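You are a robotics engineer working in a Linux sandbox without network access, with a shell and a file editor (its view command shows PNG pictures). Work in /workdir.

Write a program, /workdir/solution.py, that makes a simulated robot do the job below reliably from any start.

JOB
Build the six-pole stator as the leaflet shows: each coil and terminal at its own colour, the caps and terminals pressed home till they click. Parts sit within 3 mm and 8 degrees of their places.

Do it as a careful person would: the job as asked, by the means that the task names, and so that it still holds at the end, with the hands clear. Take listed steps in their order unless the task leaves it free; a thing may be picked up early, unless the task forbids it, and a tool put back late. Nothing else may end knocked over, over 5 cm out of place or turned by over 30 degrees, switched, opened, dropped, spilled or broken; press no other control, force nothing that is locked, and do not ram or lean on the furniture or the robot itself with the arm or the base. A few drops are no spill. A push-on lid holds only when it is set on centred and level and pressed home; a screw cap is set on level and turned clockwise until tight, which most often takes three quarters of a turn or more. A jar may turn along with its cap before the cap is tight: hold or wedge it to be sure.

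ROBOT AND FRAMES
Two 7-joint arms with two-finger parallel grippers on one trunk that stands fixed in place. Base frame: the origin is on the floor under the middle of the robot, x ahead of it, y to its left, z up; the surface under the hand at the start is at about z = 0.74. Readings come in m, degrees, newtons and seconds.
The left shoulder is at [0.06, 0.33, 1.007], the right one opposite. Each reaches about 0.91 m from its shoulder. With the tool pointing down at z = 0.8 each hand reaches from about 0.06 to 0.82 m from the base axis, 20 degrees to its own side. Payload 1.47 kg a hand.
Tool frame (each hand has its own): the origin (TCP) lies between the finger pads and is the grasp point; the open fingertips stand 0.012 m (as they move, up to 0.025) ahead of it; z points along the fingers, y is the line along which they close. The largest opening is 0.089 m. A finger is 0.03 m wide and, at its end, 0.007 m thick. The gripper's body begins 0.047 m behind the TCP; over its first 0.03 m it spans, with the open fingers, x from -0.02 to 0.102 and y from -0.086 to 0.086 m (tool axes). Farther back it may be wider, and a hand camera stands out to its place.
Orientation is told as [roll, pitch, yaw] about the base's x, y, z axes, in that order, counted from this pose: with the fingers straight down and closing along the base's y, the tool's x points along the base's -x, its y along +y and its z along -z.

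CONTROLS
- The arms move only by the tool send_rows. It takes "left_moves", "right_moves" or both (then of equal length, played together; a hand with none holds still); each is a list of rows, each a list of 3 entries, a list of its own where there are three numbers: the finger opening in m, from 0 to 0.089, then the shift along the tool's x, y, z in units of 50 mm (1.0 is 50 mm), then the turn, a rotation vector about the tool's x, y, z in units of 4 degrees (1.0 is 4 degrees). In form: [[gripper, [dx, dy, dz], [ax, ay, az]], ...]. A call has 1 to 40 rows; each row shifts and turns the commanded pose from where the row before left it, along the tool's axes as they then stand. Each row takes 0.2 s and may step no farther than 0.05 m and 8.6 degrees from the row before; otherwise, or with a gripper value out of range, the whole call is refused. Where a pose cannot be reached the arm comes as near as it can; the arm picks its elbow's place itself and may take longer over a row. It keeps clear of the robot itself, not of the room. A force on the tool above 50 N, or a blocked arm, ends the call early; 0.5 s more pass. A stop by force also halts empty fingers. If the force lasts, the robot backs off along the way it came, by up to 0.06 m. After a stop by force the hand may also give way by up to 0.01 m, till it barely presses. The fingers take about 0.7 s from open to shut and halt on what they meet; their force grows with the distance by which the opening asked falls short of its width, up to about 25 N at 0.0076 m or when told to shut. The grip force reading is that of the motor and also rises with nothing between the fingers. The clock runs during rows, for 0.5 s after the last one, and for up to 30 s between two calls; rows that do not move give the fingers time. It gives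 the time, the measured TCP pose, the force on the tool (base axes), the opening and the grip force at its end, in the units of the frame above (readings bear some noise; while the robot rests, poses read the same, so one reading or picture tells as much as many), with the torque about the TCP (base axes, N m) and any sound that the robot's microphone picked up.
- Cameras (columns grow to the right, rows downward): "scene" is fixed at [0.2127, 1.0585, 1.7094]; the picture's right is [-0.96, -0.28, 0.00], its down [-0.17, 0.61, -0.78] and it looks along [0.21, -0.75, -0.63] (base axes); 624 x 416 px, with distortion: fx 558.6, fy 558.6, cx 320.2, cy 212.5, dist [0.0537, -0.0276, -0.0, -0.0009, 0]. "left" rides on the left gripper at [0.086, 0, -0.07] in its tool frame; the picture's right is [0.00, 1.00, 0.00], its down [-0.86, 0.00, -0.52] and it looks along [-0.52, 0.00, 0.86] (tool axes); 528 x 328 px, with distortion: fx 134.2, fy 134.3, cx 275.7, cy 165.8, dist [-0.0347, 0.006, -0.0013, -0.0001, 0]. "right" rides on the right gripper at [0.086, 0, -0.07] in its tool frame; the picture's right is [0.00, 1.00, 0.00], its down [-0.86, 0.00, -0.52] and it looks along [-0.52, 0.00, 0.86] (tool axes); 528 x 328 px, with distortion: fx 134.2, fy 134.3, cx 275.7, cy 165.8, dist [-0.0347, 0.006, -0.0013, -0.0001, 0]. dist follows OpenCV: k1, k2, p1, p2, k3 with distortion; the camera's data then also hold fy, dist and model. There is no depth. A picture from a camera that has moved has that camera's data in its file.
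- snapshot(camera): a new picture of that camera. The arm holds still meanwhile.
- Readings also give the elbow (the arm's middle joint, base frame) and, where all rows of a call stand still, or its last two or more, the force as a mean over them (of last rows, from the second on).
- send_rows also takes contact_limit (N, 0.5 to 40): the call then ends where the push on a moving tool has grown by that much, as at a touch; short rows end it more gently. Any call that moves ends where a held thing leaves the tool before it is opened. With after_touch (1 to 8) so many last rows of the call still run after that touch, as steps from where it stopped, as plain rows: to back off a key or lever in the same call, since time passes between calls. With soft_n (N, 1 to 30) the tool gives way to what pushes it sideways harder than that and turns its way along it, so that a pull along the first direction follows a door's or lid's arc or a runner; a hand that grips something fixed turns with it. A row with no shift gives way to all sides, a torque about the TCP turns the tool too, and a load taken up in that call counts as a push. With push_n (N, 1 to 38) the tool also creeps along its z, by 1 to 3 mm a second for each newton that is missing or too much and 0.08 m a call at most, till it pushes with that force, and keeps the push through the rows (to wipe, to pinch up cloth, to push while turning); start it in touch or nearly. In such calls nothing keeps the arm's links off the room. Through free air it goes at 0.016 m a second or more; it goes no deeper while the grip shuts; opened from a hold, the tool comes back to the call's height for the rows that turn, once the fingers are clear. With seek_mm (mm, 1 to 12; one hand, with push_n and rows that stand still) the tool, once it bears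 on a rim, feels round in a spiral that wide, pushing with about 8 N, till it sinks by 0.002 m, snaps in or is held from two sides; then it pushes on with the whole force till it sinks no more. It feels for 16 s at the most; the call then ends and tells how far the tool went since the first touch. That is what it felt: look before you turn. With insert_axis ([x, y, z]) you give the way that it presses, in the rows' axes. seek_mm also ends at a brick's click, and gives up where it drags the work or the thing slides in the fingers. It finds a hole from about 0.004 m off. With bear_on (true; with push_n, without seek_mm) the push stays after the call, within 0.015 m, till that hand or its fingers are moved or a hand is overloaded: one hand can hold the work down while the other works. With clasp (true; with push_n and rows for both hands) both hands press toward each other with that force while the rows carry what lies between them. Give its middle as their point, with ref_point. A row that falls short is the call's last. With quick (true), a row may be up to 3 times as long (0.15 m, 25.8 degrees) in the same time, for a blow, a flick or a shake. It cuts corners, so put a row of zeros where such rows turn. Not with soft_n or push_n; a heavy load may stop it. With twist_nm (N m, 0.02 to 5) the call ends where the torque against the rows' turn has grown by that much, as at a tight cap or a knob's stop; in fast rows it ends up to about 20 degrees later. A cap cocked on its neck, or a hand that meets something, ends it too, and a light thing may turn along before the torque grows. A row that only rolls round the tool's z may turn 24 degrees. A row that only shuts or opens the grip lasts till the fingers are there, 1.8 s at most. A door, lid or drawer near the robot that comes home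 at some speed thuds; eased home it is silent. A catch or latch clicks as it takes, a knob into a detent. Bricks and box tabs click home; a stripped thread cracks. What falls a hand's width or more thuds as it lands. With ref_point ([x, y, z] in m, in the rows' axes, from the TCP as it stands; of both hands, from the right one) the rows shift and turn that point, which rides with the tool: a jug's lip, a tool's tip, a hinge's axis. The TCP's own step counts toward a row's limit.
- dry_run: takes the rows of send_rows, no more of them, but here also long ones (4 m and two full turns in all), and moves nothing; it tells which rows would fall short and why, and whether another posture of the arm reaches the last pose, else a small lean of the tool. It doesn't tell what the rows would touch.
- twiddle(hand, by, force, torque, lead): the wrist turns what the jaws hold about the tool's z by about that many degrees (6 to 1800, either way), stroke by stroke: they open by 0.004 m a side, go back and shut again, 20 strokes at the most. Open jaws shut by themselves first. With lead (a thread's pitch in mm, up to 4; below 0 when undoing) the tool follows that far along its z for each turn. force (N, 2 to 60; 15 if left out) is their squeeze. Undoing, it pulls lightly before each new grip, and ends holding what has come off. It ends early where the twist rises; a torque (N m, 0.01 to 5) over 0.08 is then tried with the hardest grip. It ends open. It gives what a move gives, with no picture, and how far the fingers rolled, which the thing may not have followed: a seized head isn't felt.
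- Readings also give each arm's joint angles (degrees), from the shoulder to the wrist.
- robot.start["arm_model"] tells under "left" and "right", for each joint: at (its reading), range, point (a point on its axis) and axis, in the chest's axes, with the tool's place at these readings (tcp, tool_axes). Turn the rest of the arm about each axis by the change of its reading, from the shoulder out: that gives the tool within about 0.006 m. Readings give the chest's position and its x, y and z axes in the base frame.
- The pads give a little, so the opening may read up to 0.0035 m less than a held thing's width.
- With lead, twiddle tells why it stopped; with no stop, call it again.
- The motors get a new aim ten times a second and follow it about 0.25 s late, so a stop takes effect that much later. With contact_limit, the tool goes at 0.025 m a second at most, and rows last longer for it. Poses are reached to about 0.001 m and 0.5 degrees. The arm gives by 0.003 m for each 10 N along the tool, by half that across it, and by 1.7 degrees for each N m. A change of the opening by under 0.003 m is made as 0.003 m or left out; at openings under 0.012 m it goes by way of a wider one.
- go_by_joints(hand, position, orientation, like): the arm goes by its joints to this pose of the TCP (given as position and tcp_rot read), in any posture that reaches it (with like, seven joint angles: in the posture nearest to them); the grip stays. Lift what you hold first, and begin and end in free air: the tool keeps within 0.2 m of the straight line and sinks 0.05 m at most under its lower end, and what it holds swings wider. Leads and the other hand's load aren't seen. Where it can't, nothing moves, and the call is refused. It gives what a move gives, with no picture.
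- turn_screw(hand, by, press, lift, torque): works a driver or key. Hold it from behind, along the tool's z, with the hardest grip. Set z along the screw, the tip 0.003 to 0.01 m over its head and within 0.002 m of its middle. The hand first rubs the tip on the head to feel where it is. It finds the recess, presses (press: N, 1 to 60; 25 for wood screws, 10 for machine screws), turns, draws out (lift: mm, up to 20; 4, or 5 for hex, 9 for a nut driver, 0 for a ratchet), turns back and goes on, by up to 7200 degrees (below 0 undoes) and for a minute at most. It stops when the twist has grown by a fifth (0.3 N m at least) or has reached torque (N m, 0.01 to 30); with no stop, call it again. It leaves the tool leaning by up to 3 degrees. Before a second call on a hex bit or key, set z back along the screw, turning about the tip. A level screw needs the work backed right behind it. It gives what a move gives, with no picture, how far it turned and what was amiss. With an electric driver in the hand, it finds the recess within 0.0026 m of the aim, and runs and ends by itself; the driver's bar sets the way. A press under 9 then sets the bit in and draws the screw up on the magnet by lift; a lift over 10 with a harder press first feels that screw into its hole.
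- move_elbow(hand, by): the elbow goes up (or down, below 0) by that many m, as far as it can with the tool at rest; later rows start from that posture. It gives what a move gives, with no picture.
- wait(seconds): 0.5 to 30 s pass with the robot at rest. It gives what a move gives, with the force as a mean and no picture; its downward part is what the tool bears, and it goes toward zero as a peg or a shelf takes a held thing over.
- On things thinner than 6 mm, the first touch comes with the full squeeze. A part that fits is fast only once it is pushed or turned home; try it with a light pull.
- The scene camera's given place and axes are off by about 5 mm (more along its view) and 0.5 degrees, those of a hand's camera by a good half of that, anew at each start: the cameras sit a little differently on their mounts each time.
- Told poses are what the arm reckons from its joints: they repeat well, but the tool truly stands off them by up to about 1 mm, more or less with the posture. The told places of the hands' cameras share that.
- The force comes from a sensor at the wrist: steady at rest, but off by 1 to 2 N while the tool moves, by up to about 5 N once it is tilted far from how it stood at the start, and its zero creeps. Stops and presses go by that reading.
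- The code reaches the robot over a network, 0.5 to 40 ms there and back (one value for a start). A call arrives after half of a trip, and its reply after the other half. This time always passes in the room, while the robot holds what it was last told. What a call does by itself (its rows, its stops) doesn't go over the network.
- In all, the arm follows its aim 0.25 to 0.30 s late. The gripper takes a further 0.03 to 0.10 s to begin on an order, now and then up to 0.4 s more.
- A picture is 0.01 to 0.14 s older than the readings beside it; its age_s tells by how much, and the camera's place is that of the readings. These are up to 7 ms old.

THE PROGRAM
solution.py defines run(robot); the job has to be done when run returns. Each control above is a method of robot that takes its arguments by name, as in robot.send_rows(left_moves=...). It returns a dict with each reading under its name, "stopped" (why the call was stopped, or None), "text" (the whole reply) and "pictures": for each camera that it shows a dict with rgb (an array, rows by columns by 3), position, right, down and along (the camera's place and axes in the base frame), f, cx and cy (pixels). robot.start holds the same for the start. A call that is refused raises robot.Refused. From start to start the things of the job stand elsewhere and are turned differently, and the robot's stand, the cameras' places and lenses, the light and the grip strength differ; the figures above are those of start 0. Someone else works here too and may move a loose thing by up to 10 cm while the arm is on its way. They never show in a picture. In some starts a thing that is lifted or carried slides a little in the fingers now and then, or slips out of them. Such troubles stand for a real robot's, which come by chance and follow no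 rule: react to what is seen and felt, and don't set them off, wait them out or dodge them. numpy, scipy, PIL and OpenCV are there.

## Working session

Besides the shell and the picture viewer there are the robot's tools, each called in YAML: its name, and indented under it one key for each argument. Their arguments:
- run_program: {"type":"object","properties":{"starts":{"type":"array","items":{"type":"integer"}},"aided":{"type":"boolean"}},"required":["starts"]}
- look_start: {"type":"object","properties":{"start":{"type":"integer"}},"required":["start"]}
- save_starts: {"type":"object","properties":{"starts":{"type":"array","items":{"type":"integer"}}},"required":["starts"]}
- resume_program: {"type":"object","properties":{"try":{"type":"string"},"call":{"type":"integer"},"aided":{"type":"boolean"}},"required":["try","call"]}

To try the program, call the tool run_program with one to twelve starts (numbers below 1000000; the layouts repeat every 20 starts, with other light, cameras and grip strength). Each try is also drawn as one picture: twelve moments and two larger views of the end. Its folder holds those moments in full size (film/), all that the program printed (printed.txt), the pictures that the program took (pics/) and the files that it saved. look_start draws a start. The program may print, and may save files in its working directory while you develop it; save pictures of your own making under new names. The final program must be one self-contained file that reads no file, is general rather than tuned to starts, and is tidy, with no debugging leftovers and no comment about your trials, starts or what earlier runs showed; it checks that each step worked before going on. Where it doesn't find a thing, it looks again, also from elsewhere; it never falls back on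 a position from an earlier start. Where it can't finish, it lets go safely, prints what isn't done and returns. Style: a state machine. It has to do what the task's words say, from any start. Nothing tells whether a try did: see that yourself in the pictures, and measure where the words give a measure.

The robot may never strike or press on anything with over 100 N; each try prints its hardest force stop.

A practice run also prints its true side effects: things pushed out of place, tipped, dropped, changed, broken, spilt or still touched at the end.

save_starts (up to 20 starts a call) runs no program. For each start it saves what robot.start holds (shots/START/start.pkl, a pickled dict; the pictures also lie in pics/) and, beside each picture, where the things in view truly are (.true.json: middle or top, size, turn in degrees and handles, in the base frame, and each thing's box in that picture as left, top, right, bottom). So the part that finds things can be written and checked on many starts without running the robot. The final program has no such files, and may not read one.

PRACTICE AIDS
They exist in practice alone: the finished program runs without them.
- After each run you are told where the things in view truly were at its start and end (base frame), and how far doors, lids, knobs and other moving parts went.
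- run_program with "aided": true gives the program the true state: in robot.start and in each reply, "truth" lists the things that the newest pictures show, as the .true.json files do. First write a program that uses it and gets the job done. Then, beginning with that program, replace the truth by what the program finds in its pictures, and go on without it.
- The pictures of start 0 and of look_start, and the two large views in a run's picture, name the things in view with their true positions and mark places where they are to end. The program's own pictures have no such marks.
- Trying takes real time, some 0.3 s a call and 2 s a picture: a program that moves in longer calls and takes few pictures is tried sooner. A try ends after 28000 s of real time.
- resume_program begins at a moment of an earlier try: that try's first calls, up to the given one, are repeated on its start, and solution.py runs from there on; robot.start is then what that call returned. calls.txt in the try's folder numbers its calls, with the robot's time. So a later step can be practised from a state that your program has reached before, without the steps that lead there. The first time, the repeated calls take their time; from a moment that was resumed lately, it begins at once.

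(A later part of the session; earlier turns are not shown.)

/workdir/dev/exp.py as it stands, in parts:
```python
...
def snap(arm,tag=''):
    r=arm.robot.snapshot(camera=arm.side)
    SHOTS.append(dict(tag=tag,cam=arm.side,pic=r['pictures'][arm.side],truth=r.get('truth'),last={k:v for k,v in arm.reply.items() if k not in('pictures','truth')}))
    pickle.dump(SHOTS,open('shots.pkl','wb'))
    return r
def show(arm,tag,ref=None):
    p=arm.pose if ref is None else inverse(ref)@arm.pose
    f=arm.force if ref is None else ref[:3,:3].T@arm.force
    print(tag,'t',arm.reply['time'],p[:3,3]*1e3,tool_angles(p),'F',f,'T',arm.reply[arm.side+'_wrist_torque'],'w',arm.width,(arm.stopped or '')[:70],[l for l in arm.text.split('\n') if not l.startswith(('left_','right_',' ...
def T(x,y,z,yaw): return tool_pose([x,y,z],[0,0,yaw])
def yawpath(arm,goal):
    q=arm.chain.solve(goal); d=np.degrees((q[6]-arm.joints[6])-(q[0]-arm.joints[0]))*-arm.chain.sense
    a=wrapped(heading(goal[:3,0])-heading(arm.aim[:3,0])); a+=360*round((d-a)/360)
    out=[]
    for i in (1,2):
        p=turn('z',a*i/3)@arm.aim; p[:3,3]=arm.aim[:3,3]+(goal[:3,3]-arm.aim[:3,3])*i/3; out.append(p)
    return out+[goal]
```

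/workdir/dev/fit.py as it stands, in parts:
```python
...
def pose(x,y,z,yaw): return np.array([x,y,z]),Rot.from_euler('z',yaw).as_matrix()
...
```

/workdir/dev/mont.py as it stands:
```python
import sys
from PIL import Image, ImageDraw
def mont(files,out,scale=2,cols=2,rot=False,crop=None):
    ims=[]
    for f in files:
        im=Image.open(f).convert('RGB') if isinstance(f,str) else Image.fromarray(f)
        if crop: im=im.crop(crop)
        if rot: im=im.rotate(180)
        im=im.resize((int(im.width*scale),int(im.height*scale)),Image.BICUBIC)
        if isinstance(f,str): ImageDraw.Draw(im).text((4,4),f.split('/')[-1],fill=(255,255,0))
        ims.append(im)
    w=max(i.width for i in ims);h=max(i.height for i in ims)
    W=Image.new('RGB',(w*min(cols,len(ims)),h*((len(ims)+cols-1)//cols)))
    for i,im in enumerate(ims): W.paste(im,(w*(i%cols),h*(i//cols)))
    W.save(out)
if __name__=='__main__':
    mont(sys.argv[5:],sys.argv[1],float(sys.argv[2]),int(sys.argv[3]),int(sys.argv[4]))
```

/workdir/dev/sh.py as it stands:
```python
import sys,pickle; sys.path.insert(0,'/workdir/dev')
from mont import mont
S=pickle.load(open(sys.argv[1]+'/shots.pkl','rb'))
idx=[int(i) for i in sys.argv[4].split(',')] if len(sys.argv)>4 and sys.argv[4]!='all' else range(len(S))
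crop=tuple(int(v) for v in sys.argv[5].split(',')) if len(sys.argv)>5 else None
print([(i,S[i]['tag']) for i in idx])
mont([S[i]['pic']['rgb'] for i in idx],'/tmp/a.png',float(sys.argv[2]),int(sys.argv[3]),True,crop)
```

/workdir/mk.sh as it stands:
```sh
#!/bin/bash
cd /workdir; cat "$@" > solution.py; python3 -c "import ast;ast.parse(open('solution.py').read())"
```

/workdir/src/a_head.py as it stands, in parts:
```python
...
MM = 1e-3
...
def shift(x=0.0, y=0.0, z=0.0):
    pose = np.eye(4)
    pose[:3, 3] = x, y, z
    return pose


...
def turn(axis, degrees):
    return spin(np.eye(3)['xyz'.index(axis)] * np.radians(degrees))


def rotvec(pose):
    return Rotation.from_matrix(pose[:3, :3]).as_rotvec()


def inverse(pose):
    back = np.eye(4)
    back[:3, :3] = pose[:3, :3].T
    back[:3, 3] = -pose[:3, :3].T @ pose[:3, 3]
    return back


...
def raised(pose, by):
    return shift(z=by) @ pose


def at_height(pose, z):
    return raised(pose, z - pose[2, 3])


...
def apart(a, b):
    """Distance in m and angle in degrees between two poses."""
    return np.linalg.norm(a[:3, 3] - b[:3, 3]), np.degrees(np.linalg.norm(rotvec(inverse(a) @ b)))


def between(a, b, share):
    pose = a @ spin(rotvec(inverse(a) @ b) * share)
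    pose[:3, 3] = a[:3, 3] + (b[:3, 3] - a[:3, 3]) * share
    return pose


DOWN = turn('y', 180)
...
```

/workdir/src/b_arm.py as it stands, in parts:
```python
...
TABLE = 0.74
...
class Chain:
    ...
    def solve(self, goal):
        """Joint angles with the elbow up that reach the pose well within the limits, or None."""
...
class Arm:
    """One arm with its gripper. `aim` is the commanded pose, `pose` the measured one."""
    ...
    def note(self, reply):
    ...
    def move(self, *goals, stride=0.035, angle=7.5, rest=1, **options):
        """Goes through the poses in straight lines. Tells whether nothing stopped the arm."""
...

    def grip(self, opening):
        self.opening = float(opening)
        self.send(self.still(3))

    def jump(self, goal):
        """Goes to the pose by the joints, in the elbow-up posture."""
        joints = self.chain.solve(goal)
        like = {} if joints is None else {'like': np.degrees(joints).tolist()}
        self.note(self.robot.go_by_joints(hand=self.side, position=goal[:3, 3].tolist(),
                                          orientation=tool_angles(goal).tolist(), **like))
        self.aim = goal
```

run_program:
  starts: [1]
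  aided: true

```text
start 1: the program ran to its end; ended at 257 s after 83 calls; force stops 0; side effects: st pole is still touched; picture: runs/007_start1/film.png
truly, at the start (base frame, m): yellow-topped pole coil middle [0.292, 0.081, 0.774], turned 46.0 degrees; green-topped pole coil middle [0.371, 0.246, 0.774], turned 108.0 degrees; red-topped pole coil middle [0.299, 0.354, 0.774], turned -151.0 degrees; yellow-topped pole coil middle [0.438, 0.111, 0.774], turned -124.0 degrees; green-topped pole coil middle [0.339, 0.16, 0.774], turned 13.0 degrees; red-topped pole coil middle [0.439, 0.353, 0.774], turned 53.0 degrees; cream pole wedge middle [0.48, 0.204, 0.774], turned 137.0 degrees; cream pole wedge middle [0.289, -0.079, 0.774], turned -19.0 degrees; cream pole wedge middle [0.342, 0.025, 0.774], turned 80.0 degrees; cream pole wedge middle [0.643, 0.364, 0.774], turned 112.0 degrees; cream pole wedge middle [0.494, 0.154, 0.774], turned 27.0 degrees; cream pole wedge middle [0.622, 0.088, 0.774], turned -127.0 degrees; black connection ring middle [0.506, -0.232, 0.747], turned -100.0 degrees; white push cap middle [0.444, -0.391, 0.747], turned 79.0 degrees; white push cap middle [0.391, -0.388, 0.747], turned 162.0 degrees; white push cap middle [0.522, -0.358, 0.747], turned -175.0 degrees
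truly, at the end (base frame, m): yellow-topped pole coil middle [0.292, 0.081, 0.774], turned 46.0 degrees; red-topped pole coil middle [0.299, 0.354, 0.774], turned -151.0 degrees; yellow-topped pole coil middle [0.47, 0.021, 0.826], turned 90.0 degrees; green-topped pole coil middle [0.339, 0.16, 0.774], turned 13.0 degrees; cream pole wedge middle [0.289, -0.079, 0.774], turned -19.0 degrees; cream pole wedge middle [0.342, 0.025, 0.774], turned 80.0 degrees; cream pole wedge middle [0.643, 0.364, 0.774], turned 112.0 degrees; cream pole wedge middle [0.494, 0.154, 0.774], turned 27.0 degrees; cream pole wedge middle [0.622, 0.088, 0.774], turned -127.0 degrees; black connection ring middle [0.506, -0.232, 0.747], turned -100.0 degrees; white push cap middle [0.444, -0.391, 0.747], turned 79.0 degrees; white push cap middle [0.391, -0.388, 0.747], turned 162.0 degrees; white push cap middle [0.522, -0.358, 0.747], turned -175.0 degrees; yellow phase terminal middle [0.35, -0.287, 0.764], turned -90.0 degrees; green phase terminal middle [0.304, -0.171, 0.747], turned 86.0 degrees; red phase terminal middle [0.35, -0.245, 0.764], turned -90.0 degrees
 T [0.04, -0.09, -0.02] w 0.0199  ['the left tool went since the first touch: [-0.0031, -0.0018, 0.0]']
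out t 188.4 [ -0.3   6.  126.3] [   0.    -0.2 -179.2] F [ 0.3  0.2 -2.1] T [-0.05, -0.03, -0.01] w 0.0199  []
--- -2 -2 t 190.7 [ -0.1   0.  115.6] [  -0.5   -0.1 -179.2] F [-0.2  0.1 -0.3] T [-0.01, -0.01, 0.02] w 0.0199  []
side t 191.9 [  0.1   0.  115.6] [  -0.5   -0.3 -179.2] F [-1.3  0.3 -0.1] T [-0.03, -0.04, 0.0] w 0.0199 stopped in row 4 (left hand): the force on the tool changed by as much []
touch t 192.9 [  0.    0.2 115.6] [  -0.5   -0.2 -179.2] F [-0.9  0.2 -2. ] T [-0.05, 0.01, 0.01] w 0.0199 stopped in row 2 (left hand): the force on the tool changed by as much []
seek t 210.0 [ -4.3   3.4 115.5] [  -0.1    0.1 -178.2] F [-1.   1.3  5.8] T [0.08, -0.03, 0.0] w 0.0199  ['the left tool went since the first touch: [-0.0036, -0.0041, -0.0001]']
out t 211.2 [ -3.1   5.3 127.3] [  -0.6    0.1 -177.7] F [ 0.2 -0.1 -2.1] T [-0.05, 0.03, -0.01] w 0.0199  []
--- -2 1 t 213.5 [ -0.7   2.3 116.3] [  -0.6    0.2 -179.2] F [ 0.1 -0.3 -2. ] T [-0.03, 0.05, -0.01] w 0.0199  []
side t 214.8 [  0.1   2.2 116.4] [  -0.6   -0.2 -179.2] F [-0.7 -0.  -1.8] T [-0.05, 0.03, 0.01] w 0.0199 stopped in row 4 (left hand): the force on the tool changed by as much []
touch t 215.8 [ -0.2   2.  115.8] [  -0.6   -0.2 -179.2] F [-0.3 -0.3 -2.2] T [-0.05, 0.02, 0.0] w 0.0199 stopped in row 2 (left hand): the force on the tool changed by as much []
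seek t 233.0 [  0.6   3.5 115.9] [ -0.4  -0.9 179.6] F [-0.9  1.   5.8] T [-0.23, 0.19, 0.17] w 0.0199  ['the left tool went since the first touch: [-0.0016, 0.001, 0.0003]']
out t 234.1 [  5.1   2.9 125.1] [  -0.5    0.2 -179.3] F [ 0.4 -0.2 -2.1] T [-0.08, 0.04, 0.0] w 0.0199  []
--- -2 -1 t 236.4 [  0.4  -1.  115.8] [  -0.1    0.1 -178.9] F [-3.8  1.3 -1.1] T [-0.26, 0.05, 0.07] w 0.0199  []
side t 237.7 [  0.3  -1.3 115.8] [  -0.1    0.2 -179. ] F [-0.9  1.7  0.4] T [-0.07, 0.12, -0.01] w 0.0199 stopped in row 4 (left hand): the force on the tool changed by as much []
touch t 238.7 [  0.   -1.5 116.1] [  -0.2    0.4 -178.9] F [-2.4 -0.1 -2.6] T [-0.26, 0.03, 0.01] w 0.0199 stopped in row 2 (left hand): the force on the tool changed by as much []
seek t 255.9 [ -0.9  -0.5 115.6] [  0.    0.4 178.3] F [-1.5  1.5  5.9] T [-0.15, 0.18, 0.07] w 0.0199  ['the left tool went since the first touch: [-0.0018, -0.0005, -0.0001]']
out t 257.0 [  1.8  -0.8 125.7] [ -0.1   0.9 179.3] F [-0.1 -0.  -2. ] T [0.0, 0.02, -0.01] w 0.0199  []
```

```bash
cd /workdir; cut -c1-330 runs/007_start1/printed.txt
```

```text
over t 18.2 [  0.4   0.4 174.7] [  0.    0.  179.8] F [ 0.3  0.  -2.1] T [-0.04, 0.0, 0.0] w 0.0199  []
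--- -1 0 t 20.4 [ -1.4   0.7 128.2] [  0.   -0.  179.7] F [ 0.1  0.3 -2.2] T [-0.03, -0.05, 0.0] w 0.0199  []
touch t 23.4 [-0.6  0.1 81.6] [  0.3   0.  179.7] F [ 0.5 -0.7 -2. ] T [-0.06, -0.07, -0.01] w 0.0199 stopped in row 12 (left hand): the force on the tool changed by as muc []
None
seek t 40.5 [-1.1  1.  80.9] [  0.5  -0.  178.7] F [0.8 0.6 5.7] T [-0.02, 0.21, -0.03] w 0.0199  ['the left tool went since the first touch: [-0.0015, -0.0001, -0.0005]']
rest t 41.3 [-1.1  1.  80.9] [  0.5  -0.  178.7] F [1.4 2.5 6.8] T [0.0, 0.15, 0.0] w 0.0199  []
out t 43.2 [  0.3   1.9 127. ] [  0.5   0.2 178.8] F [-0.   0.1 -2.3] T [0.0, -0.03, 0.0] w 0.0199  []
--- -1 1.5 t 45.2 [  0.    1.6 124.1] [  0.    0.1 179.7] F [ 0.1  0.2 -2.4] T [-0.03, -0.03, -0.01] w 0.0199  []
touch t 48.0 [-0.2  1.  81.1] [  0.2  -0.  179.7] F [-0.3 -1.5 -3.3] T [-0.12, -0.17, 0.0] w 0.0199 stopped in row 11 (left hand): the force on the tool changed by as muc []
None
seek t 65.1 [-1.7  2.1 80.1] [  -0.2    0.6 -178.8] F [ 0.6 -0.4  5.4] T [0.04, -0.32, -0.22] w 0.0199  ['the left tool went since the first touch: [-0.0011, -0.0014, -0.0005]']
rest t 65.9 [-1.7  2.3 80.1] [  -0.3    0.6 -178.8] F [  5.2 -12.1   4.2] T [0.16, -0.41, -0.19] w 0.0199  []
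out t 67.8 [ -5.7  11.  126.8] [  -1.3    0.8 -179.2] F [ 0.2  0.1 -2.4] T [-0.05, -0.02, 0.0] w 0.0199  []
--- -1 -2 t 69.7 [ -5.8   7.  123.4] [ -0.8   0.3 179.8] F [ 0.1  0.  -2.2] T [-0.03, 0.01, -0.01] w 0.0199  []
touch t 71.0 [ -5.1   6.3 116.4] [ -0.8   0.3 179.8] F [ 0.2 -0.1 -2.1] T [-0.05, 0.02, 0.0] w 0.0199 stopped in row 4 (left hand): the force on the tool changed by as much []
stopped in row 2 (left hand): it sank and bears again, or is held from two sides; the commanded pose is now the measured one
seek t 84.4 [-3.8  5.6 94.5] [  -1.1    0.1 -176.9] F [ 0.1 -0.   5.1] T [-0.09, -0.07, -0.01] w 0.0199 stopped in row 2 (left hand): it sank and bears again, or is held from ['the left tool went since the first touch: [0.0006, 0.0022, -0.0217]']
rest t 85.2 [-3.8  5.6 94.8] [  -1.1    0.1 -176.9] F [-0.1 -0.5 -2.6] T [-0.11, -0.04, 0.0] w 0.0199  []
out t 86.7 [ -3.5   5.5 132.3] [  -1.2    0.1 -176.9] F [ 0.2  0.1 -2.5] T [-0.04, -0.02, 0.0] w 0.0199  []
--- -2.5 0 t 88.6 [ -2.4  -0.3 128.7] [ -0.2   0.1 179.8] F [ 0.1  0.  -2.2] T [-0.03, 0.0, 0.0] w 0.0199  []
touch t 90.2 [ -3.5   0.7 115.6] [ -0.3  -0.4 179.9] F [-1.6  0.4 -1.9] T [-0.17, 0.0, 0.03] w 0.0199 stopped in row 5 (left hand): the force on the tool changed by as much []
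stopped in row 2 (left hand): it sank and bears again, or is held from two sides; the commanded pose is now the measured one
seek t 99.4 [-10.2   0.8  79.7] [  0.2   1.2 179.4] F [-0.8  1.1  4. ] T [-0.06, -0.01, 0.0] w 0.0199 stopped in row 2 (left hand): it sank and bears again, or is held from ['the left tool went since the first touch: [-0.0017, -0.0065, -0.0357]']
rest t 100.1 [-10.6   0.6  80. ] [  0.2   1.1 179.4] F [ 0.2  0.1 -2.2] T [-0.04, 0.0, 0.0] w 0.0199  []
out t 102.1 [ -9.8   1.3 132.7] [  0.2   1.1 179.4] F [ 0.5  0.1 -2.4] T [-0.09, -0.02, -0.01] w 0.0199  []
--- -2 2 t 104.0 [ -2.1   2.3 129.3] [  0.2   0.1 179.9] F [ 0.2 -0.1 -2.2] T [-0.05, 0.01, 0.0] w 0.0199  []
touch t 105.6 [ -2.4   1.6 115.8] [  0.2   0.1 179.9] F [ 0.1  0.2 -2.2] T [-0.03, -0.03, -0.01] w 0.0199 stopped in row 5 (left hand): the force on the tool changed by as much []
stopped in row 2 (left hand): it sank and bears again, or is held from two sides; the commanded pose is now the measured one
seek t 115.8 [-9.6  2.1 79.2] [  0.    0.  179.9] F [-0.1  0.9  4.3] T [-0.04, -0.01, 0.0] w 0.0199 stopped in row 2 (left hand): it sank and bears again, or is held from ['the left tool went since the first touch: [-0.0008, -0.007, -0.0362]']
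rest t 116.6 [-9.9  2.  79.4] [  0.   -0.1 179.9] F [ 0.2  0.3 -2.1] T [-0.07, -0.05, 0.0] w 0.0199  []
out t 118.5 [ -9.5   2.1 132.4] [  0.   -0.1 179.9] F [ 0.1  0.3 -2.3] T [-0.03, -0.03, 0.0] w 0.0199  []
--- 2.5 1 t 120.4 [  2.    1.2 128.6] [  0.   -0.1 179.9] F [-0.   0.3 -2. ] T [-0.01, -0.04, -0.01] w 0.0199  []
touch t 122.0 [  0.2   0.8 115.9] [   0.1   -0.8 -180. ] F [-1.6  0.3 -2. ] T [-0.24, -0.03, 0.03] w 0.0199 stopped in row 5 (left hand): the force on the tool changed by as much []
stopped in row 2 (left hand): it sank and bears again, or is held from two sides; the commanded pose is now the measured one
seek t 138.1 [-10.    0.7  79.8] [   0.     1.6 -178.3] F [-1.7  1.5  4.9] T [-0.06, -0.03, -0.01] w 0.0199 stopped in row 2 (left hand): it sank and bears again, or is held from ['the left tool went since the first touch: [0.0001, -0.01, -0.0361]']
rest t 138.8 [-10.3   0.5  80. ] [   0.     1.7 -178.3] F [ 0.   0.2 -2.2] T [-0.02, -0.04, -0.01] w 0.0199  []
out t 140.8 [-10.2   0.3 131.1] [   0.     1.6 -178.3] F [-0.   0.2 -2.3] T [-0.01, -0.03, -0.01] w 0.0199  []
--- -2 0 t 144.4 [ -2.5  -0.3 120.4] [ -0.1  -0.  179.9] F [ 0.3 -0.2 -2.1] T [-0.06, 0.02, 0.0] w 0.0199  []
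side t 145.9 [  0.    0.  120.7] [  -0.1   -0.1 -180. ] F [-1.  -0.  -2.3] T [-0.09, 0.0, 0.02] w 0.0199 stopped in row 5 (left hand): the force on the tool changed by as much []
touch t 147.1 [ -0.1   0.  115.9] [ -0.1  -0.  179.9] F [-0.4  0.4 -2. ] T [-0.09, -0.03, 0.01] w 0.0199 stopped in row 3 (left hand): the force on the tool changed by as much []
seek t 164.2 [ -0.7  -2.9 115.6] [  0.    0.2 179.9] F [-1.   1.1  5.8] T [0.19, 0.13, 0.05] w 0.0199  ['the left tool went since the first touch: [0.0022, 0.0001, 0.0]']
out t 165.4 [  0.6  -2.9 126.5] [  -0.1    0.2 -179.2] F [ 0.3  0.1 -2.3] T [-0.05, -0.01, 0.0] w 0.0199  []
--- -2 1.5 t 167.7 [ -1.6   1.2 115.6] [  -0.1   -0.3 -179.2] F [-0.1  0.1 -0.8] T [0.0, -0.04, 0.0] w 0.0199  []
side t 169.1 [  0.4   1.4 116. ] [  -0.1   -0.6 -179.1] F [-0.6  0.4 -0.1] T [-0.02, 0.0, 0.03] w 0.0199 stopped in row 4 (left hand): the force on the tool changed by as much []
touch t 170.1 [  0.4   1.6 116. ] [  -0.1   -0.6 -179.2] F [-0.5  0.2 -2.1] T [-0.06, 0.02, 0.01] w 0.0199 stopped in row 2 (left hand): the force on the tool changed by as much []
seek t 187.2 [ -2.    4.  115.6] [   0.5   -0.2 -179.7] F [-1.2  1.1  5.7] T [0.04, -0.09, -0.02] w 0.0199  ['the left tool went since the first touch: [-0.0031, -0.0018, 0.0]']
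out t 188.4 [ -0.3   6.  126.3] [   0.    -0.2 -179.2] F [ 0.3  0.2 -2.1] T [-0.05, -0.03, -0.01] w 0.0199  []
--- -2 -2 t 190.7 [ -0.1   0.  115.6] [  -0.5   -0.1 -179.2] F [-0.2  0.1 -0.3] T [-0.01, -0.01, 0.02] w 0.0199  []
side t 191.9 [  0.1   0.  115.6] [  -0.5   -0.3 -179.2] F [-1.3  0.3 -0.1] T [-0.03, -0.04, 0.0] w 0.0199 stopped in row 4 (left hand): the force on the tool changed by as much []
touch t 192.9 [  0.    0.2 115.6] [  -0.5   -0.2 -179.2] F [-0.9  0.2 -2. ] T [-0.05, 0.01, 0.01] w 0.0199 stopped in row 2 (left hand): the force on the tool changed by as much []
seek t 210.0 [ -4.3   3.4 115.5] [  -0.1    0.1 -178.2] F [-1.   1.3  5.8] T [0.08, -0.03, 0.0] w 0.0199  ['the left tool went since the first touch: [-0.0036, -0.0041, -0.0001]']
out t 211.2 [ -3.1   5.3 127.3] [  -0.6    0.1 -177.7] F [ 0.2 -0.1 -2.1] T [-0.05, 0.03, -0.01] w 0.0199  []
--- -2 1 t 213.5 [ -0.7   2.3 116.3] [  -0.6    0.2 -179.2] F [ 0.1 -0.3 -2. ] T [-0.03, 0.05, -0.01] w 0.0199  []
side t 214.8 [  0.1   2.2 116.4] [  -0.6   -0.2 -179.2] F [-0.7 -0.  -1.8] T [-0.05, 0.03, 0.01] w 0.0199 stopped in row 4 (left hand): the force on the tool changed by as much []
touch t 215.8 [ -0.2   2.  115.8] [  -0.6   -0.2 -179.2] F [-0.3 -0.3 -2.2] T [-0.05, 0.02, 0.0] w 0.0199 stopped in row 2 (left hand): the force on the tool changed by as much []
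seek t 233.0 [  0.6   3.5 115.9] [ -0.4  -0.9 179.6] F [-0.9  1.   5.8] T [-0.23, 0.19, 0.17] w 0.0199  ['the left tool went since the first touch: [-0.0016, 0.001, 0.0003]']
out t 234.1 [  5.1   2.9 125.1] [  -0.5    0.2 -179.3] F [ 0.4 -0.2 -2.1] T [-0.08, 0.04, 0.0] w 0.0199  []
--- -2 -1 t 236.4 [  0.4  -1.  115.8] [  -0.1    0.1 -178.9] F [-3.8  1.3 -1.1] T [-0.26, 0.05, 0.07] w 0.0199  []
side t 237.7 [  0.3  -1.3 115.8] [  -0.1    0.2 -179. ] F [-0.9  1.7  0.4] T [-0.07, 0.12, -0.01] w 0.0199 stopped in row 4 (left hand): the force on the tool changed by as much []
touch t 238.7 [  0.   -1.5 116.1] [  -0.2    0.4 -178.9] F [-2.4 -0.1 -2.6] T [-0.26, 0.03, 0.01] w 0.0199 stopped in row 2 (left hand): the force on the tool changed by as much []
seek t 255.9 [ -0.9  -0.5 115.6] [  0.    0.4 178.3] F [-1.5  1.5  5.9] T [-0.15, 0.18, 0.07] w 0.0199  ['the left tool went since the first touch: [-0.0018, -0.0005, -0.0001]']
out t 257.0 [  1.8  -0.8 125.7] [ -0.1   0.9 179.3] F [-0.1 -0.  -2. ] T [0.0, 0.02, -0.01] w 0.0199  []
```

```bash
cd /workdir && cat > dev/e6.py <<'EOF'
def run(robot):
    L=Arm(robot,'left'); R=Arm(robot,'right')
    R.jump(T(0.3,-0.45,1.0,-90))
    P=T(0.47,0.02,0.9,-90)
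    L.jump(P)
    def err(tag):
        e=inverse(L.aim)@L.pose; print(tag,e[:3,3]*1e3,np.round(np.degrees(rotvec(e)),2)*10,np.degrees(L.joints),L.reply['time'])
    err('jump')
    for stride,d in ((0.001,0.004),(0.0025,0.005),(0.005,0.005),(0.02,0.02)):
        for k in range(4):
            L.move(raised(P,d),stride=stride,rest=0); err(f'up {stride}')
            L.move(P,stride=stride,rest=0); err(f'dn {stride}')
    for k in range(3):
        L.move(raised(P,0.005),raised(P,0.0),stride=0.001,contact_limit=4); err('cl')
    for k in range(3):
        L.move(P@turn('z',3),P); err('twist')
    for k in range(4):
        L.note(robot.go_by_joints(hand='left',position=list(P[:3,3]+[0.0003*k,0,0]),orientation=[0,0,-90],like=list(np.degrees(L.joints)))); L.aim=shift(0.0003*k)@P; err('joints')
        L.move(raised(L.aim,-0.003),stride=0.003); err(' dn')
        L.move(raised(L.aim,0.003),stride=0.003); err(' up')
    for k in range(3):
        L.move(raised(L.aim,-0.003),stride=0.001,soft_n=5); err('soft')
    L.move(raised(L.aim,-0.001),stride=0.001); err('plain')
EOF
./mk.sh src/a_head.py src/b_arm.py dev/exp.py dev/e6.py
```

```text
(no output)
```

run_program:
  starts: [1]
  aided: true

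```text
start 1: the program ran to its end; ended at 76 s after 56 calls; force stops 0; side effects: none; picture: runs/008_start1/film.png
truly, at the start (base frame, m): yellow-topped pole coil middle [0.292, 0.081, 0.774], turned 46.0 degrees; green-topped pole coil middle [0.371, 0.246, 0.774], turned 108.0 degrees; red-topped pole coil middle [0.299, 0.354, 0.774], turned -151.0 degrees; yellow-topped pole coil middle [0.438, 0.111, 0.774], turned -124.0 degrees; green-topped pole coil middle [0.339, 0.16, 0.774], turned 13.0 degrees; red-topped pole coil middle [0.439, 0.353, 0.774], turned 53.0 degrees; cream pole wedge middle [0.48, 0.204, 0.774], turned 137.0 degrees; cream pole wedge middle [0.289, -0.079, 0.774], turned -19.0 degrees; cream pole wedge middle [0.342, 0.025, 0.774], turned 80.0 degrees; cream pole wedge middle [0.643, 0.364, 0.774], turned 112.0 degrees; cream pole wedge middle [0.494, 0.154, 0.774], turned 27.0 degrees; cream pole wedge middle [0.622, 0.088, 0.774], turned -127.0 degrees; black connection ring middle [0.506, -0.232, 0.747], turned -100.0 degrees; white push cap middle [0.444, -0.391, 0.747], turned 79.0 degrees; white push cap middle [0.391, -0.388, 0.747], turned 162.0 degrees; white push cap middle [0.522, -0.358, 0.747], turned -175.0 degrees
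truly, at the end (base frame, m): yellow-topped pole coil middle [0.292, 0.081, 0.774], turned 46.0 degrees; green-topped pole coil middle [0.371, 0.246, 0.774], turned 108.0 degrees; red-topped pole coil middle [0.299, 0.354, 0.774], turned -151.0 degrees; yellow-topped pole coil middle [0.438, 0.111, 0.774], turned -124.0 degrees; green-topped pole coil middle [0.339, 0.16, 0.774], turned 13.0 degrees; red-topped pole coil middle [0.439, 0.353, 0.774], turned 53.0 degrees; cream pole wedge middle [0.48, 0.204, 0.774], turned 137.0 degrees; cream pole wedge middle [0.289, -0.079, 0.774], turned -19.0 degrees; cream pole wedge middle [0.342, 0.025, 0.774], turned 80.0 degrees; cream pole wedge middle [0.643, 0.364, 0.774], turned 112.0 degrees; cream pole wedge middle [0.494, 0.154, 0.774], turned 27.0 degrees; cream pole wedge middle [0.622, 0.088, 0.774], turned -127.0 degrees; black connection ring middle [0.506, -0.232, 0.747], turned -100.0 degrees; white push cap middle [0.444, -0.391, 0.747], turned 79.0 degrees; white push cap middle [0.391, -0.388, 0.747], turned 162.0 degrees; white push cap middle [0.522, -0.358, 0.747], turned -175.0 degrees
   0.1  57.7 126.9] 39.0
dn 0.02 [ 0.  -0.3 -0.4] [-1.  2.  2.] [ 38.6  12.3  -1.5 113.    0.1  54.8 126.9] 39.9
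up 0.02 [-0.1  0.   0.3] [-1.  2.  2.] [ 38.5  11.   -1.4 111.4   0.1  57.7 126.9] 40.9
dn 0.02 [ 0.  -0.2  0. ] [-0.  3.  2.] [ 38.5  12.4  -1.4 112.9   0.1  54.8 126.9] 41.8
up 0.02 [-0.2  0.2 -0.1] [-1.  2.  2.] [ 38.4  11.   -1.3 111.3   0.   57.8 126.9] 42.8
dn 0.02 [ 0.  -0.1  0.3] [-0.  3.  2.] [ 38.4  12.5  -1.3 112.9   0.1  54.7 126.9] 43.7
up 0.02 [-0.4  0.3  0.2] [-1.  2.  2.] [ 38.4  11.1  -1.2 111.3   0.   57.7 126.9] 44.6
dn 0.02 [ 0.   0.3 -0.4] [-1.  2.  2.] [ 38.3  12.4  -1.2 112.9   0.   54.8 126.9] 45.6
cl [0.3 0.  0. ] [-0.  2.  2.] [ 38.3  12.4  -1.2 113.    0.   54.8 126.9] 48.8
cl [ 0.1 -0.1  0.1] [-0.  2.  2.] [ 38.3  12.4  -1.2 113.    0.   54.7 126.9] 51.9
cl [ 0.2 -0.2 -0.1] [-0.  2.  2.] [ 38.2  12.4  -1.2 113.    0.   54.7 126.9] 55.0
twist [ 0.2 -0.1 -0.2] [-1.  2. -2.] [ 38.3  12.4  -1.2 113.    0.   54.7 127.3] 56.2
twist [ 0.3 -0.1 -0.2] [-1.  2.  1.] [ 38.2  12.4  -1.1 113.    0.   54.7 127. ] 57.3
twist [ 0.3 -0.1 -0.1] [-0.  2.  0.] [ 38.2  12.4  -1.1 113.    0.   54.8 127.1] 58.5
joints [ 0.3 -0.1 -0.1] [-0.  2.  0.] [ 38.2  12.4  -1.1 113.    0.   54.8 127.1] 59.3
 dn [0.4 0.2 0.1] [-0.  3.  0.] [ 38.2  12.6  -1.1 113.2   0.   54.3 127.1] 60.4
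 up [ 0.4 -0.1 -0.5] [-1.  2.  0.] [ 38.2  12.3  -1.1 113.    0.   54.8 127.1] 61.5
joints [ 0.5 -0.5 -0.2] [-0.  3.  0.] [ 38.2  12.3  -1.1 113.    0.   54.8 127.1] 62.3
 dn [ 0.3 -0.2 -0.1] [-0.  3.  0.] [ 38.2  12.6  -1.1 113.2   0.   54.3 127.1] 63.5
 up [ 0.3 -0.6  0. ] [-1.  2.  0.] [ 38.2  12.3  -1.1 113.1   0.   54.7 127.1] 64.6
joints [0.5 0.  0.1] [-0.  3.  0.] [ 38.1  12.5  -1.1 112.9   0.   54.8 127. ] 65.3
 dn [-0.3  0.4 -0.3] [-0.  2.  1.] [ 38.1  12.8  -1.1 112.9   0.   54.4 127. ] 66.5
 up [-0.3  0.1 -0.1] [-1.  2.  0.] [ 38.1  12.5  -1.1 112.7   0.   54.8 127. ] 67.6
joints [-0.3 -0.2  0.1] [-0.  3.  0.] [ 38.1  12.6  -1.1 112.7   0.   54.8 127. ] 68.4
 dn [-0.1  0.2  0. ] [-0.  3.  0.] [ 38.1  12.8  -1.1 112.9   0.   54.4 127. ] 69.5
 up [-0.2  0.   0.1] [-1.  2.  0.] [ 38.1  12.6  -1.1 112.8   0.   54.8 127. ] 70.7
soft [-0.2 -0.1  0.5] [-0.  3.  0.] [ 38.1  12.8  -1.  113.    0.   54.3 127. ] 72.2
soft [-0.2  0.2  0.3] [-0.  3.  0.] [ 38.1  13.1  -1.  113.1   0.   53.9 127. ] 73.8
soft [-0.1  0.1  0.3] [-0.  3.  0.] [ 38.1  13.3  -1.  113.4   0.   53.5 127. ] 75.3
plain [-0.2  0.2  0.3] [-0.  3.  0.] [ 38.1  13.4  -1.  113.5   0.   53.3 127. ] 76.5
```

```bash
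cd /workdir; cut -c1-330 runs/008_start1/printed.txt | head -28
```

```text
jump [-0.2  0.   0.2] [-0.  2.  1.] [ 38.9  12.5  -1.8 112.9   0.2  54.7 126.9] 8.9
up 0.001 [-0.1  0.2 -0.3] [-1.  2.  2.] [ 38.9  12.1  -1.8 112.6   0.2  55.4 126.9] 10.4
dn 0.001 [-0.1  0.1  0.4] [-0.  2.  2.] [ 38.9  12.4  -1.8 113.    0.2  54.7 126.8] 11.9
up 0.001 [-0.2  0.1 -0.4] [-1.  2.  2.] [ 38.9  12.1  -1.8 112.6   0.2  55.3 126.9] 13.5
dn 0.001 [-0.2 -0.2  0.4] [-0.  2.  2.] [ 38.9  12.4  -1.8 113.    0.2  54.7 126.8] 15.1
up 0.001 [ 0.   0.  -0.1] [-1.  2.  2.] [ 38.8  12.1  -1.8 112.7   0.2  55.3 126.9] 16.6
dn 0.001 [ 0.1 -0.2  0.4] [-1.  2.  2.] [ 38.8  12.4  -1.7 113.    0.2  54.7 126.9] 18.1
up 0.001 [ 0.2 -0.4  0.2] [-1.  2.  2.] [ 38.8  12.   -1.7 112.8   0.2  55.2 126.9] 19.7
dn 0.001 [ 0.1 -0.5 -0.3] [-0.  2.  2.] [ 38.8  12.4  -1.7 113.    0.2  54.8 126.9] 21.2
up 0.0025 [-0.2 -0.3 -0.2] [-1.  2.  2.] [ 38.8  12.   -1.7 112.6   0.2  55.4 126.9] 22.4
dn 0.0025 [-0.1 -0.2 -0.2] [-0.  2.  2.] [ 38.8  12.4  -1.7 112.9   0.2  54.8 126.9] 23.5
up 0.0025 [-0.3 -0.1 -0.1] [-1.  2.  2.] [ 38.8  12.   -1.7 112.6   0.2  55.4 126.9] 24.7
dn 0.0025 [-0.3  0.  -0.2] [-0.  2.  2.] [ 38.8  12.4  -1.7 112.9   0.2  54.8 126.9] 25.8
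up 0.0025 [-0.1 -0.1  0.1] [-1.  2.  2.] [ 38.8  12.   -1.7 112.6   0.2  55.4 126.9] 27.0
dn 0.0025 [ 0.  -0.2  0.1] [-0.  2.  2.] [ 38.8  12.4  -1.7 112.9   0.2  54.8 126.9] 28.1
up 0.0025 [0.  0.3 0. ] [-1.  2.  2.] [ 38.8  12.   -1.7 112.6   0.2  55.4 126.9] 29.3
dn 0.0025 [-0.1  0.1  0.2] [-0.  2.  2.] [ 38.7  12.4  -1.6 112.9   0.2  54.8 126.9] 30.4
up 0.005 [-0.2  0.  -0.6] [-1.  2.  2.] [ 38.7  11.9  -1.6 112.6   0.1  55.5 126.9] 31.4
dn 0.005 [ 0.  -0.1  0.1] [-0.  3.  2.] [ 38.7  12.4  -1.6 113.    0.2  54.8 126.9] 32.3
up 0.005 [-0.4 -0.2 -0.2] [-1.  2.  2.] [ 38.7  12.   -1.6 112.6   0.1  55.4 126.9] 33.3
dn 0.005 [-0.3 -0.2  0. ] [-0.  2.  2.] [ 38.7  12.4  -1.6 112.9   0.2  54.8 126.9] 34.2
up 0.005 [ 0.  -0.1 -0.8] [-1.  2.  2.] [ 38.7  11.9  -1.6 112.6   0.1  55.5 126.9] 35.2
dn 0.005 [ 0.1 -0.3  0.1] [-0.  3.  2.] [ 38.7  12.4  -1.6 113.    0.1  54.7 126.9] 36.1
up 0.005 [-0.2 -0.1 -0.1] [-1.  2.  2.] [ 38.7  12.   -1.6 112.6   0.1  55.4 126.9] 37.1
dn 0.005 [-0.2  0.   0.2] [-0.  2.  2.] [ 38.7  12.4  -1.6 113.    0.1  54.8 126.9] 38.0
up 0.02 [-0.2  0.   0. ] [-1.  2.  2.] [ 38.6  11.   -1.5 111.3   0.1  57.7 126.9] 39.0
dn 0.02 [ 0.  -0.3 -0.4] [-1.  2.  2.] [ 38.6  12.3  -1.5 113.    0.1  54.8 126.9] 39.9
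up 0.02 [-0.1  0.   0.3] [-1.  2.  2.] [ 38.5  11.   -1.4 111.4   0.1  57.7 126.9] 40.9
```

```bash
cd /workdir; python3 - <<'EOF'
import json,glob,pickle
seen=set()
for f in sorted(glob.glob('shots/*/pics/*.true.json')):
    for x in json.load(open(f)):
        if 'terminal' in x['name']: print(f.split('/')[1],x)
S=pickle.load(open('runs/004_start1/shots.pkl','rb'))
for i,s in enumerate(S):
    for x in s['truth'] or []:
        if x['name'] not in seen or 'terminal' in x['name'] and i in (38,40): seen.add(x['name']); print(i,x)
EOF
python3 dev/sh.py runs/004_start1 3 2 37,38,40,41 136,60,416,260
```

```text
[(37, 'B'), (38, 'B'), (40, 'T'), (41, 'T')]Traceback (most recent call last):
  File "<stdin>", line 5, in <module>
TypeError: string indices must be integers, not 'str'
```

View /tmp/a.png

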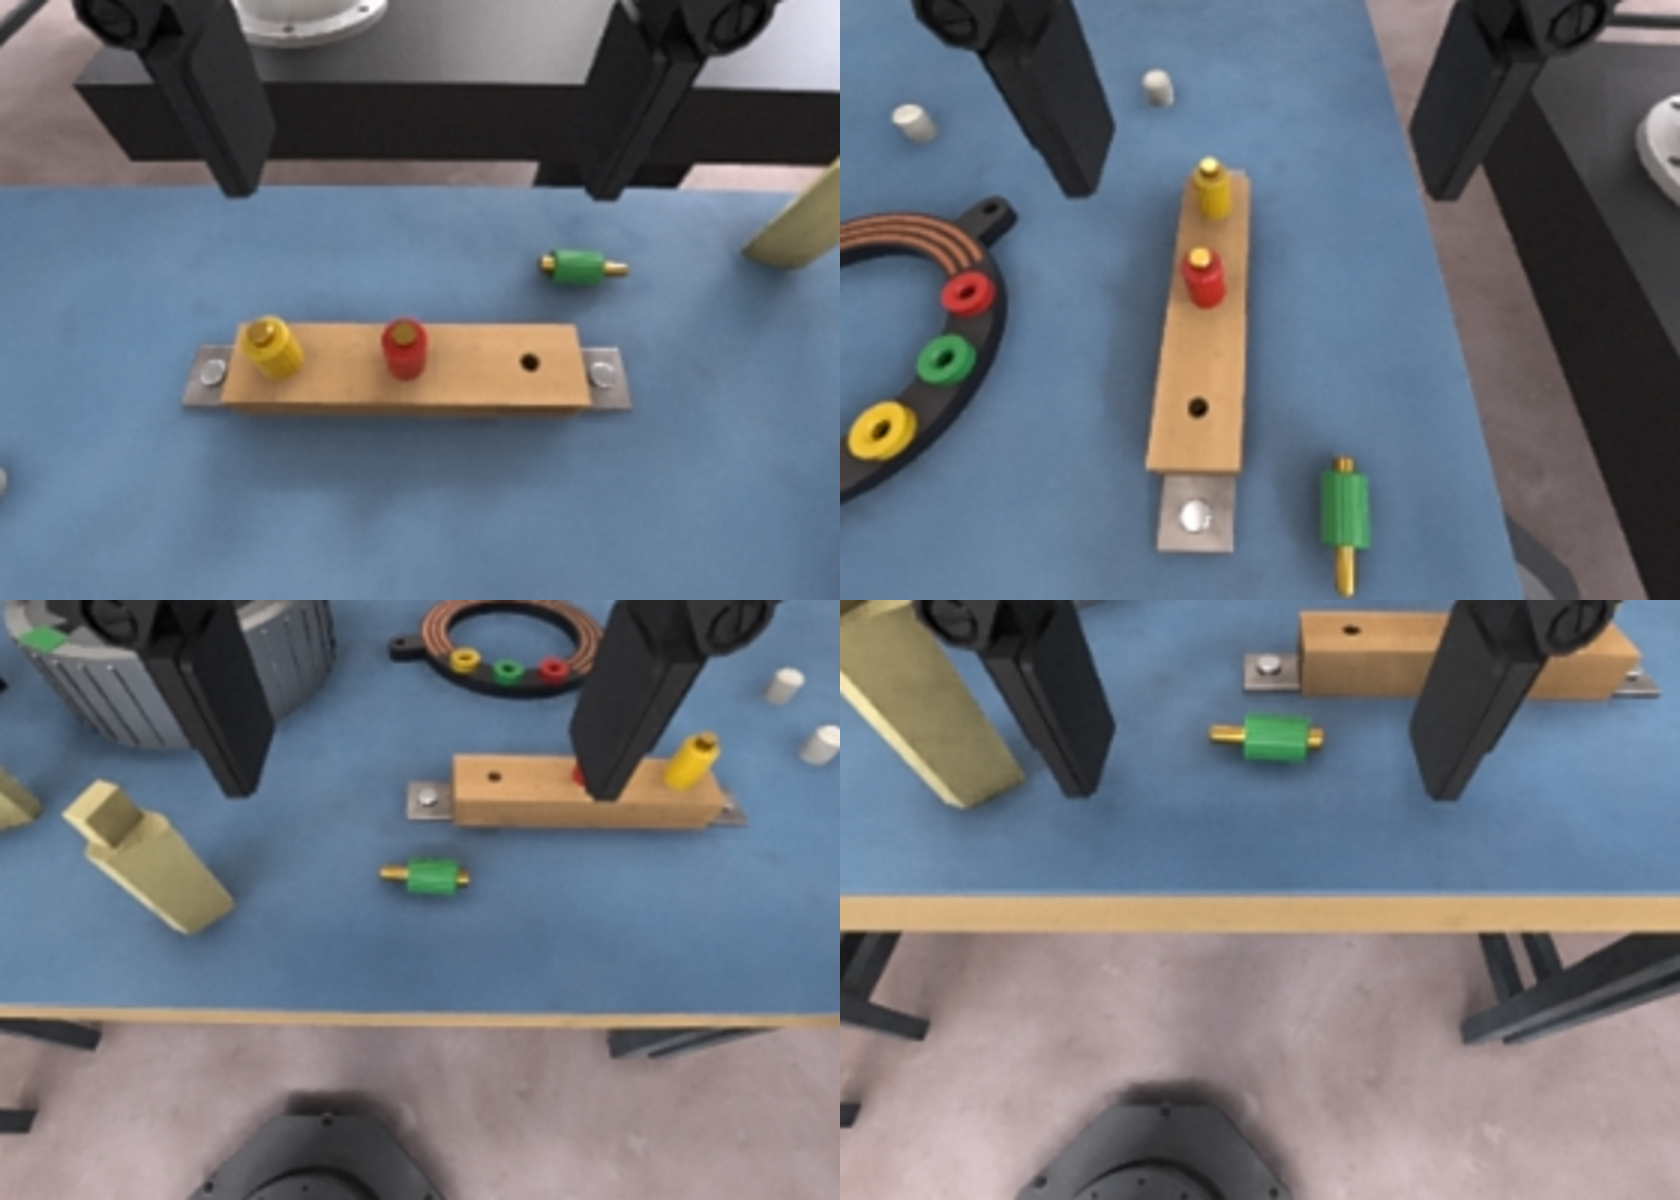

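```bash
cd /workdir; python3 - <<'EOF'
import json,glob,pickle
seen=set()
for f in sorted(glob.glob('shots/*/pics/*.true.json')):
    for x in json.load(open(f))['things']:
        if 'terminal' in x['name']: print(f.split('/')[1],x)
S=pickle.load(open('runs/004_start1/shots.pkl','rb'))
for i,s in enumerate(S):
    t=s['truth']
    if isinstance(t,dict): t=t.get('things')
    for x in t or []:
        if x['name'] not in seen or 'terminal' in x['name'] and i in (38,40): seen.add(x['name']); print(i,x)
EOF
python3 - <<'EOF'
import re
p='/workdir/src/b_arm.py'; s=open(p).read()
s=s.replace('''    def grip(self, opening):''','''    def feel(self, goal, limit, stride=0.002):
        """Goes straight to the pose, but stops at a touch. Tells whether it got there."""
        start = self.aim
        if self.move(goal, stride=stride, rest=0, contact_limit=limit):
            return True
        way = goal[:3, 3] - start[:3, 3]
        self.aim = between(start, goal, np.clip((self.pose[:3, 3] - start[:3, 3]) @ way / (way @ way), 0, 1))
        return False

    def trim(self):
        """In free air: makes up for a commanded pose that has drifted from the one reckoned here."""
        distance, degrees = apart(self.aim, self.pose)
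        if distance > 0.6 * MM or degrees > 0.4:
            goal, self.aim = self.aim, self.pose
            self.move(goal)

    def grip(self, opening):''')
open(p,'w').write(s)
EOF
cat > dev/e7.py <<'EOF'
def pick(A,obj,G,pre,tag):
    A.jump(at_height(obj@G,0.93)); A.grip(pre)
    A.move(raised(obj@G,0.03)); A.trim(); snap(A,tag+' pre'); A.move(obj@G,stride=0.01)
    A.grip(0.0); show(A,tag+' grip',obj)
    A.move(at_height(obj@G,0.93)); show(A,'lift',obj)
def peck(A,S,G,top,offs,limit,need,tag):
    for dx,dy in offs:
        P=S@shift(dx*MM,dy*MM)@G
        A.move(raised(P,top),stride=0.005); A.trim()
        A.feel(raised(P,-0.002),limit,0.003); show(A,f' {dx} {dy}',S)
        if A.pose[2,3]-P[2,3]<need: return True
        snap(A,tag+' stuck')
        A.move(at_height(A.aim,P[2,3]+top),stride=0.005)
    return False
def run(robot):
    L=Arm(robot,'left'); R=Arm(robot,'right')
    R.jump(T(0.3,-0.45,1.0,-90))
    H=shift(0.4702,-0.030,TABLE)
    coils=[(0.438,0.111,-124,90),(0.292,0.081,46,270),(0.371,0.246,108,150),(0.339,0.16,13,330),(0.299,0.354,-151,30),(0.439,0.353,53,210)]
    for x,y,yaw,a in coils:
        coil=shift(x,y,TABLE)@turn('z',yaw)@shift(-0.0015); S=H@turn('z',a)@shift(0.0472,0,0.006)
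        for f in (180,0):
            G=shift(z=0.056+0.0257)@turn('z',f)@DOWN
            if L.chain.solve(at_height(coil@G,0.93)) is not None and L.chain.solve(coil@G) is not None and L.chain.solve(S@G) is not None: break
        print('=== coil',a,f); pick(L,coil,G,0.035,'coil')
        L.move(*yawpath(L,at_height(S@shift(-0.0015)@G,0.93))); L.move(raised(S@shift(-0.0015)@G,0.05)); L.trim(); snap(L,'coil over')
        L.feel(raised(S@shift(-0.0015)@G,0.039),5,0.003); show(L,'mouth',S); snap(L,'coil mouth')
        if not peck(L,S,G,0.039,[(0.3,0),(0.3,0.8),(0.3,-0.8),(0.3,1.6),(0.3,-1.6),(0.3,0.4),(0.3,-0.4)],6,0.003,'coil'): return
        L.grip(0.03); L.move(at_height(L.aim,0.88)); snap(L,'coil done'); L.move(at_height(L.aim,0.93))
    wedges=[(0.494,0.154,27,60),(0.48,0.204,137,120),(0.342,0.025,80,180),(0.289,-0.079,-19,240),(0.622,0.088,-127,300),(0.643,0.364,112,0)]
    for x,y,yaw,a in wedges:
        w=shift(x,y,TABLE)@turn('z',yaw)@shift(0.0011); S=H@turn('z',a)@shift(0.0531,0,0.006)
        for f in (180,0):
            G=shift(0.001,0,0.057+0.0253)@turn('z',f)@DOWN
            if L.chain.solve(w@G) is not None and L.chain.solve(S@G) is not None: break
        print('=== wedge',a,f); pick(L,w,G,0.03,'wedge')
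        L.move(*yawpath(L,at_height(S@G,0.93))); L.move(raised(S@G,0.072)); L.trim(); snap(L,'wedge over')
        if not peck(L,S,G,0.06,[(0,0),(0,0.8),(0,-0.8),(1,0),(-1,0),(1,1),(1,-1)],4,0.003,'wedge'): return
        L.grip(0.0125); show(L,'open',S); L.move(at_height(L.aim,0.88)); show(L,'up',S); snap(L,'wedge done'); L.move(at_height(L.aim,0.93))
    L.jump(T(0.3,0.45,1.0,90))
EOF
./mk.sh src/a_head.py src/b_arm.py dev/exp.py dev/e7.py
```

```text
2 {'name': 'yellow phase terminal', 'centre': [0.29, -0.303, 0.747], 'size': [0.014, 0.014, 0.037], 'yaw': -82.0, 'tilt': 90, 'foot_top_z': [0.74, 0.754], 'box': [58, 38, 81, 50]}
2 {'name': 'yellow phase terminal', 'centre': [0.29, -0.303, 0.747], 'size': [0.014, 0.014, 0.037], 'yaw': -82.0, 'tilt': 90, 'foot_top_z': [0.74, 0.754], 'box': [261, 84, 275, 91]}
2 {'name': 'yellow phase terminal', 'centre': [0.29, -0.303, 0.747], 'size': [0.014, 0.014, 0.037], 'yaw': -82.0, 'tilt': 90, 'foot_top_z': [0.74, 0.754], 'box': [388, 161, 393, 170]}
5 {'name': 'yellow phase terminal', 'centre': [0.289, -0.171, 0.747], 'size': [0.014, 0.014, 0.037], 'yaw': 78.0, 'tilt': 90, 'foot_top_z': [0.74, 0.754], 'box': [84, 39, 105, 50]}
5 {'name': 'yellow phase terminal', 'centre': [0.289, -0.171, 0.747], 'size': [0.014, 0.014, 0.037], 'yaw': 78.0, 'tilt': 90, 'foot_top_z': [0.74, 0.754], 'box': [262, 47, 280, 58]}
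5 {'name': 'yellow phase terminal', 'centre': [0.289, -0.171, 0.747], 'size': [0.014, 0.014, 0.037], 'yaw': 78.0, 'tilt': 90, 'foot_top_z': [0.74, 0.754], 'box': [368, 166, 375, 175]}
```

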